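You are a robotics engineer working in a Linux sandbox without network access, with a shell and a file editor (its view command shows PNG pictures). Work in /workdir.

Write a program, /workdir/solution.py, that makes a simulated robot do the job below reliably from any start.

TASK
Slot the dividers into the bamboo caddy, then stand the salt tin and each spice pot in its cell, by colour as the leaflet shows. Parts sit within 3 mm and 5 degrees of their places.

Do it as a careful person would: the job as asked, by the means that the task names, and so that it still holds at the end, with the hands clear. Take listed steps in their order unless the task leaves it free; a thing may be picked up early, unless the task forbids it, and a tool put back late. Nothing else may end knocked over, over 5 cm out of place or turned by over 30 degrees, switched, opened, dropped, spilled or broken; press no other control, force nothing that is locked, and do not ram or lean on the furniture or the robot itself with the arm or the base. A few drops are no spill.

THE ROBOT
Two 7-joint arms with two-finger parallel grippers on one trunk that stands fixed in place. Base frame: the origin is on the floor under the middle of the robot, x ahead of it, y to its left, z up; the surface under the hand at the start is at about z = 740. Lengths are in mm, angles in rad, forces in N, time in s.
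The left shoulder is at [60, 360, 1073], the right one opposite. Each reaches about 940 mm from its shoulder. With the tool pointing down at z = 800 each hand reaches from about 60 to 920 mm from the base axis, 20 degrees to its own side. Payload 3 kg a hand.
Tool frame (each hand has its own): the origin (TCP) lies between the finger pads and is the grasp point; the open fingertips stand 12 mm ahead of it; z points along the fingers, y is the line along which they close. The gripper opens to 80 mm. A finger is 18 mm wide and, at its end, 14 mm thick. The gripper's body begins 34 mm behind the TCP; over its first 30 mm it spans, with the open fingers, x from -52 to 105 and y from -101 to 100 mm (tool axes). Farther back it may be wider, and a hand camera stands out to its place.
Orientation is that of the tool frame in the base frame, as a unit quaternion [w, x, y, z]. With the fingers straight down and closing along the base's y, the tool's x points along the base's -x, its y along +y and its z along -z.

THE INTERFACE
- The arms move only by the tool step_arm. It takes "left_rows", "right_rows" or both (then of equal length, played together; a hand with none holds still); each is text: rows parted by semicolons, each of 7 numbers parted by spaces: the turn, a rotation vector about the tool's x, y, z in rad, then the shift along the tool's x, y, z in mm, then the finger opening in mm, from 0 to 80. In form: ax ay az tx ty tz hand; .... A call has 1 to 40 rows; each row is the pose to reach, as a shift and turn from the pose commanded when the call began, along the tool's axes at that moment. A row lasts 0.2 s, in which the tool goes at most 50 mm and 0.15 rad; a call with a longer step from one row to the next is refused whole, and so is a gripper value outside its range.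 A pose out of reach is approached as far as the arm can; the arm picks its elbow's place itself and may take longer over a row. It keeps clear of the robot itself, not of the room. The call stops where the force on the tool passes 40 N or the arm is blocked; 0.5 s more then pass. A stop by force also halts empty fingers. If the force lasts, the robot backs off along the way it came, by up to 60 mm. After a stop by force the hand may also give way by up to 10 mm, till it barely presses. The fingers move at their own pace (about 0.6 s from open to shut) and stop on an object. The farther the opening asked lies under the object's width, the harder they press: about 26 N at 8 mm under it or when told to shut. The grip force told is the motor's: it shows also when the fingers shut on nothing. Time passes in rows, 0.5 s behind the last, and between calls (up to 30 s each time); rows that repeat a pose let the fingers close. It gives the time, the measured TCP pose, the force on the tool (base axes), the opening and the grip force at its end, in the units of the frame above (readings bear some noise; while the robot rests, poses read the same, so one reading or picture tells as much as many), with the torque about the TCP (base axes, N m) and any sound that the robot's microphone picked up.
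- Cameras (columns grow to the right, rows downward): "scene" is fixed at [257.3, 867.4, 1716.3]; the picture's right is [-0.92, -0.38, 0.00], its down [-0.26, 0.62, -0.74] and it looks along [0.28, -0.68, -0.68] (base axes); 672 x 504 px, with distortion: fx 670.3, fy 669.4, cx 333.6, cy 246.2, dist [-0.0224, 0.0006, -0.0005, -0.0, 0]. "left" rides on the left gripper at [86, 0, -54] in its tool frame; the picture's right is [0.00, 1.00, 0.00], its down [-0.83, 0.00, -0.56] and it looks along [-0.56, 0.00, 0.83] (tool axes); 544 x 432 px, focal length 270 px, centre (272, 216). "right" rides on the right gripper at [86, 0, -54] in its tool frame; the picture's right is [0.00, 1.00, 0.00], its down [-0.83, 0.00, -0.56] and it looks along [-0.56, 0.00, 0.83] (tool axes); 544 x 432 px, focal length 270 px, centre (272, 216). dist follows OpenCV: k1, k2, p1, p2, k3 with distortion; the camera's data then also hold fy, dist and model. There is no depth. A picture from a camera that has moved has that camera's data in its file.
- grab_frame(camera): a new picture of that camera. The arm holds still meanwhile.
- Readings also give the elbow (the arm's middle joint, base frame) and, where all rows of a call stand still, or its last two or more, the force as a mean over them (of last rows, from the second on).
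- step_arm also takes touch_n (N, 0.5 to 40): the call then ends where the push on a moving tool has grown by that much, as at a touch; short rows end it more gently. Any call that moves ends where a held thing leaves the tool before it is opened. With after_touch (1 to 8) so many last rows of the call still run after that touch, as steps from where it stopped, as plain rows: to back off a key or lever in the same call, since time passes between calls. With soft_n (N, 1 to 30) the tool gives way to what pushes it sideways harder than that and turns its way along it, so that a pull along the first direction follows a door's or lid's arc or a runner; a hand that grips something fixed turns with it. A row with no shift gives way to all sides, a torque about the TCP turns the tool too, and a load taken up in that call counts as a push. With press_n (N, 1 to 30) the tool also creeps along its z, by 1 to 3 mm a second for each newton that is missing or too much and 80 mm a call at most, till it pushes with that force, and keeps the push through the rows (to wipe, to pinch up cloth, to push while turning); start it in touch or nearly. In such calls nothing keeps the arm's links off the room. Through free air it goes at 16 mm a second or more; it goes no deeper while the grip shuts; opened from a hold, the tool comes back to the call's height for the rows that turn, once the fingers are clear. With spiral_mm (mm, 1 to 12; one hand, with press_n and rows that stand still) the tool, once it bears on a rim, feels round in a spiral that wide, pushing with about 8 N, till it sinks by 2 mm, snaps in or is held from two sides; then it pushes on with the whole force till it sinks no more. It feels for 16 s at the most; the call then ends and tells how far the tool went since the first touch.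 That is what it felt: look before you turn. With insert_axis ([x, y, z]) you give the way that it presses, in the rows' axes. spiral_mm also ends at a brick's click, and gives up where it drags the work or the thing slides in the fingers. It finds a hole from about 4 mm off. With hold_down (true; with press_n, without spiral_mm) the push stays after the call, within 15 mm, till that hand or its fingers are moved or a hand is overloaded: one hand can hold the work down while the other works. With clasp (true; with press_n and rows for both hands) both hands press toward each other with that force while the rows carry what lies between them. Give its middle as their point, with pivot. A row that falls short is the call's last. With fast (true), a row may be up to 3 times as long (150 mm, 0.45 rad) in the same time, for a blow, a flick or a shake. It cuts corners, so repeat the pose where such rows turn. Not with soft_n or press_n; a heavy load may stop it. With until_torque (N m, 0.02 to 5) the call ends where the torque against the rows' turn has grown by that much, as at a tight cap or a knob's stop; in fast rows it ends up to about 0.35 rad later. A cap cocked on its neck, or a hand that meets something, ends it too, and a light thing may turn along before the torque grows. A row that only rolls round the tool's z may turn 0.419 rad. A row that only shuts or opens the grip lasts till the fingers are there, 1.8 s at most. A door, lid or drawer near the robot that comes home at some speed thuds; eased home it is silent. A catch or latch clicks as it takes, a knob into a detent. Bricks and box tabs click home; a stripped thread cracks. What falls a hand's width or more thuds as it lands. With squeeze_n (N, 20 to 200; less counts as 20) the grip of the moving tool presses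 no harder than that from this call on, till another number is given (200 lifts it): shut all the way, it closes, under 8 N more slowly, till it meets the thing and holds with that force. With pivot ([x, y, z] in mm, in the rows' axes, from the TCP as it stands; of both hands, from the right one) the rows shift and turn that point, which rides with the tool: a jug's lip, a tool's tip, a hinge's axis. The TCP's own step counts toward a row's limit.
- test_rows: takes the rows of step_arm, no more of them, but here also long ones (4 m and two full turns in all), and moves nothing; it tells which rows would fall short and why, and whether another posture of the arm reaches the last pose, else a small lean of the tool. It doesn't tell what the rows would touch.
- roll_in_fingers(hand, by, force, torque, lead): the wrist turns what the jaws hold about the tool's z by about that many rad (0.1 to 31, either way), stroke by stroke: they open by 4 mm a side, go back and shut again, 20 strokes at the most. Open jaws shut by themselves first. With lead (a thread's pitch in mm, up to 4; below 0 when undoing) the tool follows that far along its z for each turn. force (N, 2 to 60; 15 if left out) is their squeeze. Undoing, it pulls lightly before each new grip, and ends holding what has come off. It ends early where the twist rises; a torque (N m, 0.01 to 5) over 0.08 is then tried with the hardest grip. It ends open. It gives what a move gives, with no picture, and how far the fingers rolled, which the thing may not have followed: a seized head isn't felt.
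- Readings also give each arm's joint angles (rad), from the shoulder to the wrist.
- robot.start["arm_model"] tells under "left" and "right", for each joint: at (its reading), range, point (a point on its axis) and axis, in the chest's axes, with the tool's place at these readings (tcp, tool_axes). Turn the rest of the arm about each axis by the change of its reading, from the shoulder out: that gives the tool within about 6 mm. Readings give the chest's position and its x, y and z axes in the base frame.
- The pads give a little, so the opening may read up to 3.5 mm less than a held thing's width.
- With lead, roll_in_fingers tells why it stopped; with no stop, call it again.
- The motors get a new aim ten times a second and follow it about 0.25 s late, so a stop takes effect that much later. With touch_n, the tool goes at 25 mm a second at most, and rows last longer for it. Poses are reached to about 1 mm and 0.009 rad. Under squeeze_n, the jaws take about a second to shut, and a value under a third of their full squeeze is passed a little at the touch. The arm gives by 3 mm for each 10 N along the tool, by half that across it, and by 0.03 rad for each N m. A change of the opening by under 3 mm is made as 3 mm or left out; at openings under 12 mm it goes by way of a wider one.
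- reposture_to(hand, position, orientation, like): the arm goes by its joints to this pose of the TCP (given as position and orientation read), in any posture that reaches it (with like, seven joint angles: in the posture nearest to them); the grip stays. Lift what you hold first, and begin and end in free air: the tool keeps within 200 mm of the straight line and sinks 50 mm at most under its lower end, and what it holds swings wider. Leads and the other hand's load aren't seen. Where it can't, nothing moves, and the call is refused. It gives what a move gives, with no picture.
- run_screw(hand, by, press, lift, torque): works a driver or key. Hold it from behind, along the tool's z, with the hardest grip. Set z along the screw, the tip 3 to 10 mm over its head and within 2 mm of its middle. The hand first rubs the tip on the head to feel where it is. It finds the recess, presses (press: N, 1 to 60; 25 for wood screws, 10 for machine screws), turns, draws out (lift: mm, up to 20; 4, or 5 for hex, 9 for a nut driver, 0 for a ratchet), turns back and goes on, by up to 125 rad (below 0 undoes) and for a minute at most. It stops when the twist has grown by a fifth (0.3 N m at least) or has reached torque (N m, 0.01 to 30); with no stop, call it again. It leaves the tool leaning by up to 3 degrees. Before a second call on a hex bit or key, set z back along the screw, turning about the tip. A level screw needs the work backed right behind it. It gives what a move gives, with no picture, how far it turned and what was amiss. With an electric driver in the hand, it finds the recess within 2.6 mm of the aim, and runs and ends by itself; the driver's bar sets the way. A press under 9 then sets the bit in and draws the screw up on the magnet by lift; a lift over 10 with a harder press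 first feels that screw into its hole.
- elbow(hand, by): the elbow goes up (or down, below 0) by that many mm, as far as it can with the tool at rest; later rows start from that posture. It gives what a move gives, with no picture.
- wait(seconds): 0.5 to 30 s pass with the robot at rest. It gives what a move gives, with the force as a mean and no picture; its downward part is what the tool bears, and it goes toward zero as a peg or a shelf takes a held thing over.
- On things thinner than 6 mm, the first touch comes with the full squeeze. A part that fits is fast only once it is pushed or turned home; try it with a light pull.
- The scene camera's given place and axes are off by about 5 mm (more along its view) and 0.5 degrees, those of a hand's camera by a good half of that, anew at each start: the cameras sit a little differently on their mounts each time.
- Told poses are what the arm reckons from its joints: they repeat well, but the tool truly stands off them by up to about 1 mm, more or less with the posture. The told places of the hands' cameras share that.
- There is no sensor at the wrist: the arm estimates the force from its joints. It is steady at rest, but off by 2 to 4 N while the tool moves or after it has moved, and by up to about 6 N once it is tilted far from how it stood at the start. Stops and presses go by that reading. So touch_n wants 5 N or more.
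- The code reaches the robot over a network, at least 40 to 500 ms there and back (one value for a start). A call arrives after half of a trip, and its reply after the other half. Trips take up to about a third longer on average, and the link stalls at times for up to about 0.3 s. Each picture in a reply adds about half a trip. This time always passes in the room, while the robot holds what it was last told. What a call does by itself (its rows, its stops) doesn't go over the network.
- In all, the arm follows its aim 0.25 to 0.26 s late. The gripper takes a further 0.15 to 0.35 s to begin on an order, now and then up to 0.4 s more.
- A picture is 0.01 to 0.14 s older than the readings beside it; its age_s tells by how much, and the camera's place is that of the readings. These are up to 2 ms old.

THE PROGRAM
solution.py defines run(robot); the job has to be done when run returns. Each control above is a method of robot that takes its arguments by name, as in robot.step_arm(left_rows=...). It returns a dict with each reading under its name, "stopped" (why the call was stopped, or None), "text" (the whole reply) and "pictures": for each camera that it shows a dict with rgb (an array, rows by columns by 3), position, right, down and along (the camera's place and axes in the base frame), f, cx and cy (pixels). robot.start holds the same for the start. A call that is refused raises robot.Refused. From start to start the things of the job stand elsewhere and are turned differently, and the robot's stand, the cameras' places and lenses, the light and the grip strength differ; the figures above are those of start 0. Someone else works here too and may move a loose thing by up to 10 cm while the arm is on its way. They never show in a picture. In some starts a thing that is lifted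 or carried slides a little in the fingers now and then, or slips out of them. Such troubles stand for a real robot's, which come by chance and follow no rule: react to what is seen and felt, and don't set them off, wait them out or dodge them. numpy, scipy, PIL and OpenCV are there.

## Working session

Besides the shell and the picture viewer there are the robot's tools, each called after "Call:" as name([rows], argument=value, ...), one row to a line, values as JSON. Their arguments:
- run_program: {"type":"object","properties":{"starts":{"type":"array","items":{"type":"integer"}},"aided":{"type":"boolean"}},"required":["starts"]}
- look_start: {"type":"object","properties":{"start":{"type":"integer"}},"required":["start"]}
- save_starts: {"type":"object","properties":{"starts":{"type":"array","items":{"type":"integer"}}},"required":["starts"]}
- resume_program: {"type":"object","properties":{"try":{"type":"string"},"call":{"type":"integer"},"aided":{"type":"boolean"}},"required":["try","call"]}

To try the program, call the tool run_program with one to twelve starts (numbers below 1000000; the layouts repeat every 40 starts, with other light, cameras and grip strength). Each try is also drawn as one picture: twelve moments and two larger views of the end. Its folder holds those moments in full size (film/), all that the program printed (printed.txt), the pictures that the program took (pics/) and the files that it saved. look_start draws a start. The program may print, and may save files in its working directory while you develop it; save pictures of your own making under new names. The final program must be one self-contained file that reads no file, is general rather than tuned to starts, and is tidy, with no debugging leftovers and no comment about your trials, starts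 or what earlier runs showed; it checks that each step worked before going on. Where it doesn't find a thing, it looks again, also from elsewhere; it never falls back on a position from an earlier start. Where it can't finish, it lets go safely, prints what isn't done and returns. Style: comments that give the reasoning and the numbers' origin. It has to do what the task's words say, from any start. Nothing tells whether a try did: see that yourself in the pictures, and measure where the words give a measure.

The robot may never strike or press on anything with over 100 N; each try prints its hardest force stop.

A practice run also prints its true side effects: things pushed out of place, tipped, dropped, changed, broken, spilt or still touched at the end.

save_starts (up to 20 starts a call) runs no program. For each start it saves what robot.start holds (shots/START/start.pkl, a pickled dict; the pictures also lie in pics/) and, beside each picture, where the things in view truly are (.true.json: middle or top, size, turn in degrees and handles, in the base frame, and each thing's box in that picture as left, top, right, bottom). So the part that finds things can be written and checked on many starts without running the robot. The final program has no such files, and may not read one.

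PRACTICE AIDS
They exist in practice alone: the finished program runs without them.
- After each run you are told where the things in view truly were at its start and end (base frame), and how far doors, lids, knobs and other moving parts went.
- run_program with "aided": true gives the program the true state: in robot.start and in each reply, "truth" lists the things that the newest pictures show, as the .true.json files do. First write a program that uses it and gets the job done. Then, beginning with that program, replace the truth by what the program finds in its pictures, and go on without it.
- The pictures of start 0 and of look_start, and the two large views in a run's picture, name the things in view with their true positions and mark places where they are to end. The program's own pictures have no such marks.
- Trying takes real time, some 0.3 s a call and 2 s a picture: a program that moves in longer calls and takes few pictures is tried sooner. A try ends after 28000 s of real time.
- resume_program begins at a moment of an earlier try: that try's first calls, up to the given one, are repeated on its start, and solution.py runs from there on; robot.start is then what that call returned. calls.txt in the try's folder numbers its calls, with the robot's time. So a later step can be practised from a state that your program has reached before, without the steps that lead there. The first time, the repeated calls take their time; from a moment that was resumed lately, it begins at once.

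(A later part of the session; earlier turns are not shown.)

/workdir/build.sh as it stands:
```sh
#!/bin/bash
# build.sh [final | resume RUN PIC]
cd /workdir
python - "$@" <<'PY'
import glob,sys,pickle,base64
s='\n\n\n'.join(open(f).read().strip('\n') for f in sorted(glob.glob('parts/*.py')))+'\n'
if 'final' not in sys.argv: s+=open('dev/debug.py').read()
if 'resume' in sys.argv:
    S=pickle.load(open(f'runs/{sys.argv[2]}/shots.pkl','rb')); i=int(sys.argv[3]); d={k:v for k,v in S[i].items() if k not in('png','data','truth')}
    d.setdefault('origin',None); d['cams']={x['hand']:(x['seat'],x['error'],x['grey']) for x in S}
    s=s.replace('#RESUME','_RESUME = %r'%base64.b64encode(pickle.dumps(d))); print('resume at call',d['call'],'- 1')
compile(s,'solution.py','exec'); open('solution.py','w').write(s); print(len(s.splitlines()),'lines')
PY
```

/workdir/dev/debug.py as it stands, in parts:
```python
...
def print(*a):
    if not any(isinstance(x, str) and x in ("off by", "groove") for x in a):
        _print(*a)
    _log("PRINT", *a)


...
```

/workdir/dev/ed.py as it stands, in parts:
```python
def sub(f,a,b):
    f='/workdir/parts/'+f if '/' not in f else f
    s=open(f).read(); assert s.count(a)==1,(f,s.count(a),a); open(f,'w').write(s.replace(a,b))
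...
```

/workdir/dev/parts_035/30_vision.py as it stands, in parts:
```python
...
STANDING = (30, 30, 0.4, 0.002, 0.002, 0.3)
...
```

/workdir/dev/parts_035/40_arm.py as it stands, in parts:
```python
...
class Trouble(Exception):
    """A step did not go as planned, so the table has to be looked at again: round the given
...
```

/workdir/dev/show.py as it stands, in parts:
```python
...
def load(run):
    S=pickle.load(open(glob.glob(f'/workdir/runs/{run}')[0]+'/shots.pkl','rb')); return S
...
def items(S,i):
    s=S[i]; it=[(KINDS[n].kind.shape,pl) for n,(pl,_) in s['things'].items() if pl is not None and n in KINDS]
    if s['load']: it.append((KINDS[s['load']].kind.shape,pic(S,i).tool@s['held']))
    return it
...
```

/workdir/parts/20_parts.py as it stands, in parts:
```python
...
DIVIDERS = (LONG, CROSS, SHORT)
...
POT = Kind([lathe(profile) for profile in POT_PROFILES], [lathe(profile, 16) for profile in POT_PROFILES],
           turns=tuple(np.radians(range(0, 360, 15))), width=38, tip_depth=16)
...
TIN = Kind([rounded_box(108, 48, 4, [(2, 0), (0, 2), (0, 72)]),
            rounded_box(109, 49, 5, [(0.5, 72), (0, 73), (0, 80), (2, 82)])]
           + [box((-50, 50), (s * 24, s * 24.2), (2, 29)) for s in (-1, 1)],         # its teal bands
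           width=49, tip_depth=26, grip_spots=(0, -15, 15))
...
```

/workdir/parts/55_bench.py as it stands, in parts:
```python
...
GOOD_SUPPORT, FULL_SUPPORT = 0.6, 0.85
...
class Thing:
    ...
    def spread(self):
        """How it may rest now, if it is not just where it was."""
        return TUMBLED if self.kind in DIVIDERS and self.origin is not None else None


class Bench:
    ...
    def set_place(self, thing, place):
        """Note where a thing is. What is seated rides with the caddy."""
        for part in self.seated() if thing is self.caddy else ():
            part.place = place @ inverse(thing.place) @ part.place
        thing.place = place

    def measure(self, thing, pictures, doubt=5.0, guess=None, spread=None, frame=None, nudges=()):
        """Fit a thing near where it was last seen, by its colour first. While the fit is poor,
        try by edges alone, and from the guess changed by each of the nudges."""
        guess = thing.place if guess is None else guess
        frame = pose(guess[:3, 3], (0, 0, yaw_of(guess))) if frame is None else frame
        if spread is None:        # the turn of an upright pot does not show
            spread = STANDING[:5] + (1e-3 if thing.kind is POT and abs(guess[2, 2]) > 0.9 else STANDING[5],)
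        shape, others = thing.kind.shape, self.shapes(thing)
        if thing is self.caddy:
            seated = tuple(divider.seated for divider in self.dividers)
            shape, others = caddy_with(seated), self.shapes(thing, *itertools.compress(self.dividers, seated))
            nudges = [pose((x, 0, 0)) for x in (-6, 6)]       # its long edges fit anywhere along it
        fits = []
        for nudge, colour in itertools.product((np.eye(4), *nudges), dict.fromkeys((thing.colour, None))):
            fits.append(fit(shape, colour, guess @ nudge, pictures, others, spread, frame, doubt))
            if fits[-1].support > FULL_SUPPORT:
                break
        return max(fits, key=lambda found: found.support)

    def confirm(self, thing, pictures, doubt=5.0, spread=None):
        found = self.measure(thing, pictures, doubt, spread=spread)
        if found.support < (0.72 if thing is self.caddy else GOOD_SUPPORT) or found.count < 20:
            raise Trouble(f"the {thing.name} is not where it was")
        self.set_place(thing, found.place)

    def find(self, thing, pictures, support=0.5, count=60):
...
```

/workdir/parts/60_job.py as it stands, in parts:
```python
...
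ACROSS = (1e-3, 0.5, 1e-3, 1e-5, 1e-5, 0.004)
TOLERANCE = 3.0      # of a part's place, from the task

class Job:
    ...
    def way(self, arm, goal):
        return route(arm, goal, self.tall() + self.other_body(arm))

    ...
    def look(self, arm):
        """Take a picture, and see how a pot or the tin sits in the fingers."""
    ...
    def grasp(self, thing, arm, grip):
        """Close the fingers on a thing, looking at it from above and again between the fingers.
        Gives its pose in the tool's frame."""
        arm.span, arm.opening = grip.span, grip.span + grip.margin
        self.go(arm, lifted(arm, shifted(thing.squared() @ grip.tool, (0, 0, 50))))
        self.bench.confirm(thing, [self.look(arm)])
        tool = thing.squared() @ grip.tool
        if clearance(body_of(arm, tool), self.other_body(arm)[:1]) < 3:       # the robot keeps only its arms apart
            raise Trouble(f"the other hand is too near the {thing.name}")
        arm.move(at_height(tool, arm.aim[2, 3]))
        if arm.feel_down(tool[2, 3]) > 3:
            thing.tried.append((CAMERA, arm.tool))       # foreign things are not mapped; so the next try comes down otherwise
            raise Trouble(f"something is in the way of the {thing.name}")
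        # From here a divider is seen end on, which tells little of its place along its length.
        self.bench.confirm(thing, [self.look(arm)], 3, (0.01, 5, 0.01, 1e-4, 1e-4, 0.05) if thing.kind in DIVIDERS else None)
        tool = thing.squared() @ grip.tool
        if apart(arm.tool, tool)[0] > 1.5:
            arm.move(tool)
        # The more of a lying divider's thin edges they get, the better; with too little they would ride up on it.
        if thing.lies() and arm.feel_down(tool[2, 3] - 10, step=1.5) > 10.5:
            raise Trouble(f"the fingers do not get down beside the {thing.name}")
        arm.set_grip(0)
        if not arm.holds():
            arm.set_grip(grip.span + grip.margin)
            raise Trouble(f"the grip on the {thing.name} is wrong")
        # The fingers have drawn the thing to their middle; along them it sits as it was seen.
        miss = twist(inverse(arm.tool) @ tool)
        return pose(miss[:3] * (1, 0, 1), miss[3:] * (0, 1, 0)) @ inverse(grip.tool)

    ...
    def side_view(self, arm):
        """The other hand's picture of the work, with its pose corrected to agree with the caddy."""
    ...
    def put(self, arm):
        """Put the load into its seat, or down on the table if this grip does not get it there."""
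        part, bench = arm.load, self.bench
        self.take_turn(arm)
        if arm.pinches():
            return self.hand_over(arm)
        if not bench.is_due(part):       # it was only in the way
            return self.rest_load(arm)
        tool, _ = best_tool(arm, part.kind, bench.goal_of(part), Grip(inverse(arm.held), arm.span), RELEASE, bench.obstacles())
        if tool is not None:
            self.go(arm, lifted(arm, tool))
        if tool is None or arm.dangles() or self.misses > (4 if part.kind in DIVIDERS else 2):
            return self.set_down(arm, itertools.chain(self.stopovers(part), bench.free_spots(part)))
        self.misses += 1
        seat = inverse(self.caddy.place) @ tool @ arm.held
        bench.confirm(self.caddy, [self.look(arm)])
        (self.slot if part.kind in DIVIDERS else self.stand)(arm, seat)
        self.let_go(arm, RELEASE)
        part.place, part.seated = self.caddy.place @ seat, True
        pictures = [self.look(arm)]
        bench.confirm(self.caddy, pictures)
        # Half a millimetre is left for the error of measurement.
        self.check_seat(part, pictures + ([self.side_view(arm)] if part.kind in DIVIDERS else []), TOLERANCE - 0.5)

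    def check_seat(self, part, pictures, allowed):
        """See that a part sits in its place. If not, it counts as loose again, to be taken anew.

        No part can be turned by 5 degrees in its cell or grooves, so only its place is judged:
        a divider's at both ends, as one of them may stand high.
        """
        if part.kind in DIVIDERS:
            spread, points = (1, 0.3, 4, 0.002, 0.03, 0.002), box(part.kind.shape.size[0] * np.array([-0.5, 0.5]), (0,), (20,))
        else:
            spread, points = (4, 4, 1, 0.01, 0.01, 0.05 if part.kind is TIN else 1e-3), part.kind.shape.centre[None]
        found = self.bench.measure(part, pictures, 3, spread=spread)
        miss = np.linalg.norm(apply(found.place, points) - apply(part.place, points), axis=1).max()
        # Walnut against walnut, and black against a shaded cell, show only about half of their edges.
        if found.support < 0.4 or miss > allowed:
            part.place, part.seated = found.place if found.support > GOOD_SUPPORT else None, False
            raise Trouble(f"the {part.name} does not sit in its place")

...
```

View /workdir/pics/m.png

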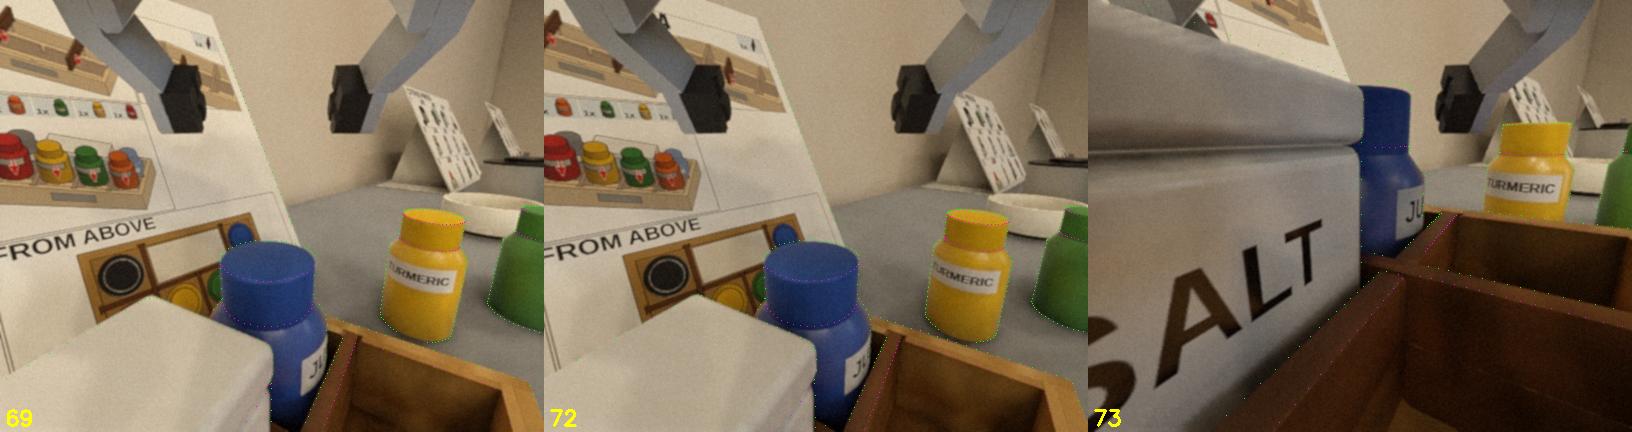

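```bash
cd /workdir && cat > /tmp/e2.py <<'EOF'
exec(open('dev/ed.py').read())
sub('55_bench.py','''        if spread is None:        # the turn of an upright pot does not show
            spread = STANDING[:5] + (1e-3 if thing.kind is POT and abs(guess[2, 2]) > 0.9 else STANDING[5],)
''','''        if thing.kind is POT and abs(guess[2, 2]) > 0.9:        # the turn of an upright pot does not show
            spread = spread[:5] + (1e-3,)
''')
sub('55_bench.py','doubt=5.0, guess=None, spread=None, frame=None','doubt=5.0, guess=None, spread=STANDING, frame=None')
sub('55_bench.py','''self.origin is not None else None
''','''self.origin is not None else STANDING
''')
sub('55_bench.py','''    def confirm(self, thing, pictures, doubt=5.0, spread=None):
        found = self.measure(thing, pictures, doubt, spread=spread)
        if found.support < (0.72 if thing is self.caddy else GOOD_SUPPORT) or found.count < 20:
            raise Trouble(f"the {thing.name} is not where it was")
        self.set_place(thing, found.place)
''','''    def confirm(self, thing, pictures, doubt=5.0, spread=STANDING):
        """See that a thing is still in its place, and refine that. Pictures in which its
        neighbours hide all but a few points of it tell nothing either way."""
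        found = self.measure(thing, pictures, doubt, spread=spread)
        if found.expected < 25:
            return
        if found.support < (0.72 if thing is self.caddy else GOOD_SUPPORT):
            raise Trouble(f"the {thing.name} is not where it was")
        self.set_place(thing, found.place)
''')
sub('60_job.py','''        # From here a divider is seen end on, which tells little of its place along its length.
        self.bench.confirm(thing, [self.look(arm)], 3, (0.01, 5, 0.01, 1e-4, 1e-4, 0.05) if thing.kind in DIVIDERS else None)
''','''        self.bench.confirm(thing, [self.look(arm)], 3, END_ON if thing.kind in DIVIDERS else JUST_SEEN)
''')
sub('60_job.py','''TOLERANCE = 3.0 ''','''# Spreads for the last look before the fingers close. That shows a divider end on, which tells
# little of its place along its length, and it may show only one side of a pot.
END_ON = (0.01, 5, 0.01, 1e-4, 1e-4, 0.05)
JUST_SEEN = (1.5, 1.5, 0.4, 0.002, 0.002, 0.05)
TOLERANCE = 3.0 ''')
sub('60_job.py','''        # Half a millimetre is left for the error of measurement.
        self.check_seat(part, pictures + ([self.side_view(arm)] if part.kind in DIVIDERS else []), TOLERANCE - 0.5)
''','''        if part.kind in DIVIDERS:       # half a millimetre is left for the error of measurement
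            self.check_seat(part, pictures + [self.side_view(arm)], TOLERANCE - 0.5)
        else:       # one slanting picture can be 2 mm off; the inspection at the end judges more finely
            self.check_seat(part, pictures, TOLERANCE + 2)
''')
sub('60_job.py','''(4, 4, 1, 0.01, 0.01, 0.05 if part.kind is TIN else 1e-3)''','''(4, 4, 1, 0.01, 0.01, 0.05)''')
EOF
python /tmp/e2.py && grep -n "measure(" parts/*.py dev/debug.py | cut -c1-190; grep -n "def measure\|def confirm\|spread" dev/debug.py; ./build.sh resume 037_start101 72
```

```text
parts/55_bench.py:113:    def measure(self, thing, pictures, doubt=5.0, guess=None, spread=STANDING, frame=None, nudges=()):
parts/55_bench.py:135:        found = self.measure(thing, pictures, doubt, spread=spread)
parts/55_bench.py:172:            found = self.measure(thing, pictures, spread=thing.spread()) if thing.place is not None else None
parts/60_job.py:87:        found = self.bench.measure(arm.load, [picture], doubt, guess, spread, guess, () if spread is ACROSS else slips)
parts/60_job.py:135:        bench.leaflet.place = bench.measure(bench.leaflet, pictures).place
parts/60_job.py:153:        fits = [self.bench.measure(part, pictures, 7, guess @ turn) for guess in guesses for turn in turns if pictures]
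parts/60_job.py:262:        found = self.bench.measure(self.caddy, [picture], 3, spread=(2, 2, 2, 0.005, 0.005, 0.005))
parts/60_job.py:350:        found = self.bench.measure(part, pictures, 3, spread=spread)
parts/60_job.py:549:        elif self.bench.measure(self.caddy, [self.look(arm)]).support > 0.8:
resume at call 215 - 1
2110 lines
```

Call:
resume_program(try="037_start101", call=214, aided=true)

```text
start 101: the program ran to its end; ended at 692 s after 96 calls; force stops 0; side effects: none; picture: runs/038_start101/film.png
truly, at the start (base frame, mm): bamboo caddy middle [806.0, 56.0, 763.0], turned -75.0 degrees; long divider middle [700.0, 387.0, 768.0], turned 26.0 degrees; cross divider middle [674.0, 325.0, 768.0], turned 26.0 degrees; cross divider middle [694.0, 284.0, 768.0], turned 26.0 degrees; short divider middle [804.0, 363.0, 768.0], turned 26.0 degrees; paprika pot middle [696.0, -221.0, 783.0], turned -47.0 degrees; turmeric pot middle [836.0, -162.0, 783.0], turned -178.0 degrees; oregano pot middle [775.0, -235.0, 783.0], turned -3.0 degrees; cumin pot middle [593.0, -11.0, 783.0], turned 15.0 degrees; pepper pot middle [746.0, -134.0, 783.0], turned -82.0 degrees; juniper pot middle [544.0, -180.0, 783.0], turned -89.0 degrees; sea salt tin middle [595.0, 163.0, 781.0], turned 9.0 degrees; pulp strainer middle [695.0, -380.0, 755.0], turned -90.0 degrees; divider holder middle [719.0, 347.0, 749.0], turned -64.0 degrees; drip dish middle [655.0, -525.0, 749.0], turned -90.0 degrees; spouted juice bowl middle [816.0, -471.0, 762.0], turned -102.0 degrees
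truly, at the end (base frame, mm): bamboo caddy middle [807.0, 56.0, 763.0], turned -75.0 degrees; long divider middle [807.0, 56.0, 766.0], turned 105.0 degrees; cross divider middle [791.0, 114.0, 766.0], turned 15.0 degrees; cross divider middle [822.0, -3.0, 766.0], turned 15.0 degrees; short divider middle [779.0, 48.0, 766.0], turned 15.0 degrees; paprika pot middle [756.0, 135.0, 789.0], turned -63.0 degrees; turmeric pot middle [771.0, 77.0, 789.0], turned -140.0 degrees; oregano pot middle [786.0, 18.0, 789.0], turned -15.0 degrees; cumin pot middle [802.0, -39.0, 789.0], turned 2.0 degrees; pepper pot middle [812.0, 151.0, 789.0], turned -125.0 degrees; juniper pot middle [861.0, -25.0, 789.0], turned -47.0 degrees; sea salt tin middle [837.0, 64.0, 787.0], turned -75.0 degrees; drip dish middle [655.0, -525.0, 749.0], turned -90.0 degrees
Done.
[96 calls, 27 pictures, robot 691.9 s, real 428 s]
```

```bash
cd /workdir && python - <<'EOF'
import pickle,glob,numpy as np
S=pickle.load(open('runs/037_start93/shots.pkl','rb'))
t=S[-1]['truth']; print(type(t)); print(str(t)[:700])
EOF
```

```text
<class 'list'>
[{'name': 'bamboo caddy', 'centre': [774.0, -4.0, 763.0], 'size': [254.0, 134.0, 46.0], 'yaw': -87.0, 'tilt': 0, 'foot_top_z': [740.0, 786.0]}, {'name': 'long divider', 'centre': [774.0, -4.0, 766.0], 'size': [241.0, 6.0, 40.0], 'yaw': -87.0, 'tilt': 0, 'foot_top_z': [746.0, 786.0]}, {'name': 'cross divider', 'centre': [778.0, -64.0, 766.0], 'size': [121.0, 6.0, 40.0], 'yaw': 3.0, 'tilt': 0, 'foot_top_z': [746.0, 786.0]}, {'name': 'cross divider', 'centre': [771.0, 56.0, 766.0], 'size': [121.0, 6.0, 40.0], 'yaw': -177.0, 'tilt': 0, 'foot_top_z': [746.0, 786.0]}, {'name': 'short divider', 'centre': [746.0, -6.0, 766.0], 'size': [64.0, 6.0, 40.0], 'yaw': 3.0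, 'tilt': 0, 'foot_top_z': [746.0, 7
```

```bash
cd /workdir && cat > dev/miss.py <<'EOF'
import pickle,glob,sys,numpy as np
SEAT={'long divider':[(0,0)],'cross divider':[(-60,0),(60,0)],'short divider':[(0,-28.75)],'sea salt tin':[(0,30)],'pepper pot':[(-90,30)],'juniper pot':[(90,30)],'paprika pot':[(-90,-30)],'turmeric pot':[(-30,-30)],'oregano pot':[(30,-30)],'cumin pot':[(90,-30)]}
def misses(T):
    c=[t for t in T if t['name']=='bamboo caddy'][0]; best=None
    for dy in np.linspace(-.5,.5,11):
        a=np.radians(c['yaw']+dy); Rm=np.array([[np.cos(a),np.sin(a)],[-np.sin(a),np.cos(a)]]); out=[]
        for t in T:
            if t['name'] in SEAT:
                p=Rm@(np.array(t['centre'][:2])-c['centre'][:2]); d=min((p-s for s in SEAT[t['name']]),key=np.linalg.norm)
                out.append((t['name'],d,t['centre'][2]))
        cost=sum((d@d)*(3 if 'div' in n else .3) for n,d,z in out)+dy**2*5
        if best is None or cost<best[0]: best=cost,out
    return best[1]
if __name__=='__main__':
    A={}
    for r in sorted(glob.glob('runs/03[57]_*')):
        T=pickle.load(open(r+'/shots.pkl','rb'))[-1]['truth']
        for n,d,z in misses(T):
            if np.linalg.norm(d)<10: A.setdefault(n,[]).append(d)
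    for n,v in A.items():
        v=np.array(v); m=np.linalg.norm(v,axis=1); print(f'{n:15s} n{len(v)} mean',v.mean(0).round(2),'sd',v.std(0).round(2),'worst',np.sort(m)[-3:].round(1))
EOF
python dev/miss.py
```

```text
long divider    n24 mean [0.04 0.  ] sd [0.2  0.01] worst [0. 0. 1.]
cross divider   n48 mean [0.08 0.09] sd [0.38 0.45] worst [1.1 1.1 1.2]
short divider   n24 mean [0.19 0.11] sd [0.42 0.49] worst [1.  1.1 1.1]
paprika pot     n23 mean [-0.05  0.33] sd [0.86 0.65] worst [1.6 1.7 1.8]
turmeric pot    n23 mean [-0.3   0.47] sd [0.6  0.76] worst [1.6 1.7 1.9]
oregano pot     n22 mean [-0.44  0.49] sd [0.48 0.99] worst [2.1 2.2 2.4]
cumin pot       n22 mean [-0.31  0.58] sd [0.89 0.61] worst [1.8 2.  2. ]
pepper pot      n24 mean [0.24 0.52] sd [0.51 0.72] worst [1.5 1.6 1.9]
juniper pot     n24 mean [-0.22  0.02] sd [0.78 0.83] worst [1.6 1.8 2.6]
sea salt tin    n24 mean [0.32 0.29] sd [0.74 0.61] worst [1.3 1.7 1.9]
```

```bash
cd /workdir && cp -r parts dev/parts_038 && ./build.sh final && python - <<'EOF'
import ast,re,collections
s=open('solution.py').read(); t=ast.parse(s)
names=collections.Counter(re.findall(r'[A-Za-z_]\w*',s))
for n in ast.walk(t):
    if isinstance(n,(ast.FunctionDef,ast.ClassDef)) and names[n.name]<2: print('unused',n.name)
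    if isinstance(n,ast.Name) and isinstance(n.ctx,ast.Store) and names[n.id]<2: print('unused',n.id)
    if isinstance(n,ast.Attribute) and isinstance(n.ctx,ast.Store) and names[n.attr]<2: print('unused',n.attr)
print(max(len(l) for l in s.splitlines()), sum(len(l)>130 for l in s.splitlines()))
EOF
grep -n -i "truth\|open(\|pickle\|debug\|trial\|start [0-9]\|run [0-9]" solution.py | head; grep -n "print(" solution.py; sed -n 1,40p solution.py
```

```text
1938 lines
unused run
143 15
1892:                print(f"Trouble: {trouble}.")
1927:                print(f"Not parked: {trouble}.")
1936:        print("Not done. Not in the caddy:", ", ".join(undone))
1938:        print("Done." if job.inspected else "All parts are in, but the last look could not confirm it.")
"""Fit out the bamboo spice caddy: slot in its four dividers, then stand the salt tin and the six
pots in the cells that the leaflet shows for their colours.

The cameras give no depth, so each thing is known by its shape: it is sought by colour in the hand
cameras' pictures, and its pose is then fitted to the edges there. The parts go in one by one, in
the leaflet's order, each by the hand that reaches both it and its seat. Every step is checked by
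picture, finger opening or touch, because things may be moved meanwhile or slip in the fingers.
A step that fails raises Trouble; the hand then draws clear, looks again and plans anew.

Lengths are in mm, angles in rad, forces in N. Poses are in the robot's base frame unless
something else is said.
"""

import collections
import functools
import itertools

import cv2
import numpy as np
from scipy.ndimage import gaussian_filter1d
from scipy.optimize import linear_sum_assignment
from scipy.spatial import ConvexHull
from scipy.spatial.transform import Rotation

TABLE_Z = 740.0      # the work surface, from the robot's description
HANDS = ("left", "right")


# ----------------------------------------------------------------------------
# Poses (4 x 4 matrices) and shapes
# ----------------------------------------------------------------------------

def pose(shift=(0, 0, 0), turn=(0, 0, 0)):
    """A pose from a shift and a rotation vector."""
    matrix = np.eye(4)
    matrix[:3, :3] = cv2.Rodrigues(np.array(turn, float))[0]
    matrix[:3, 3] = shift
    return matrix
```

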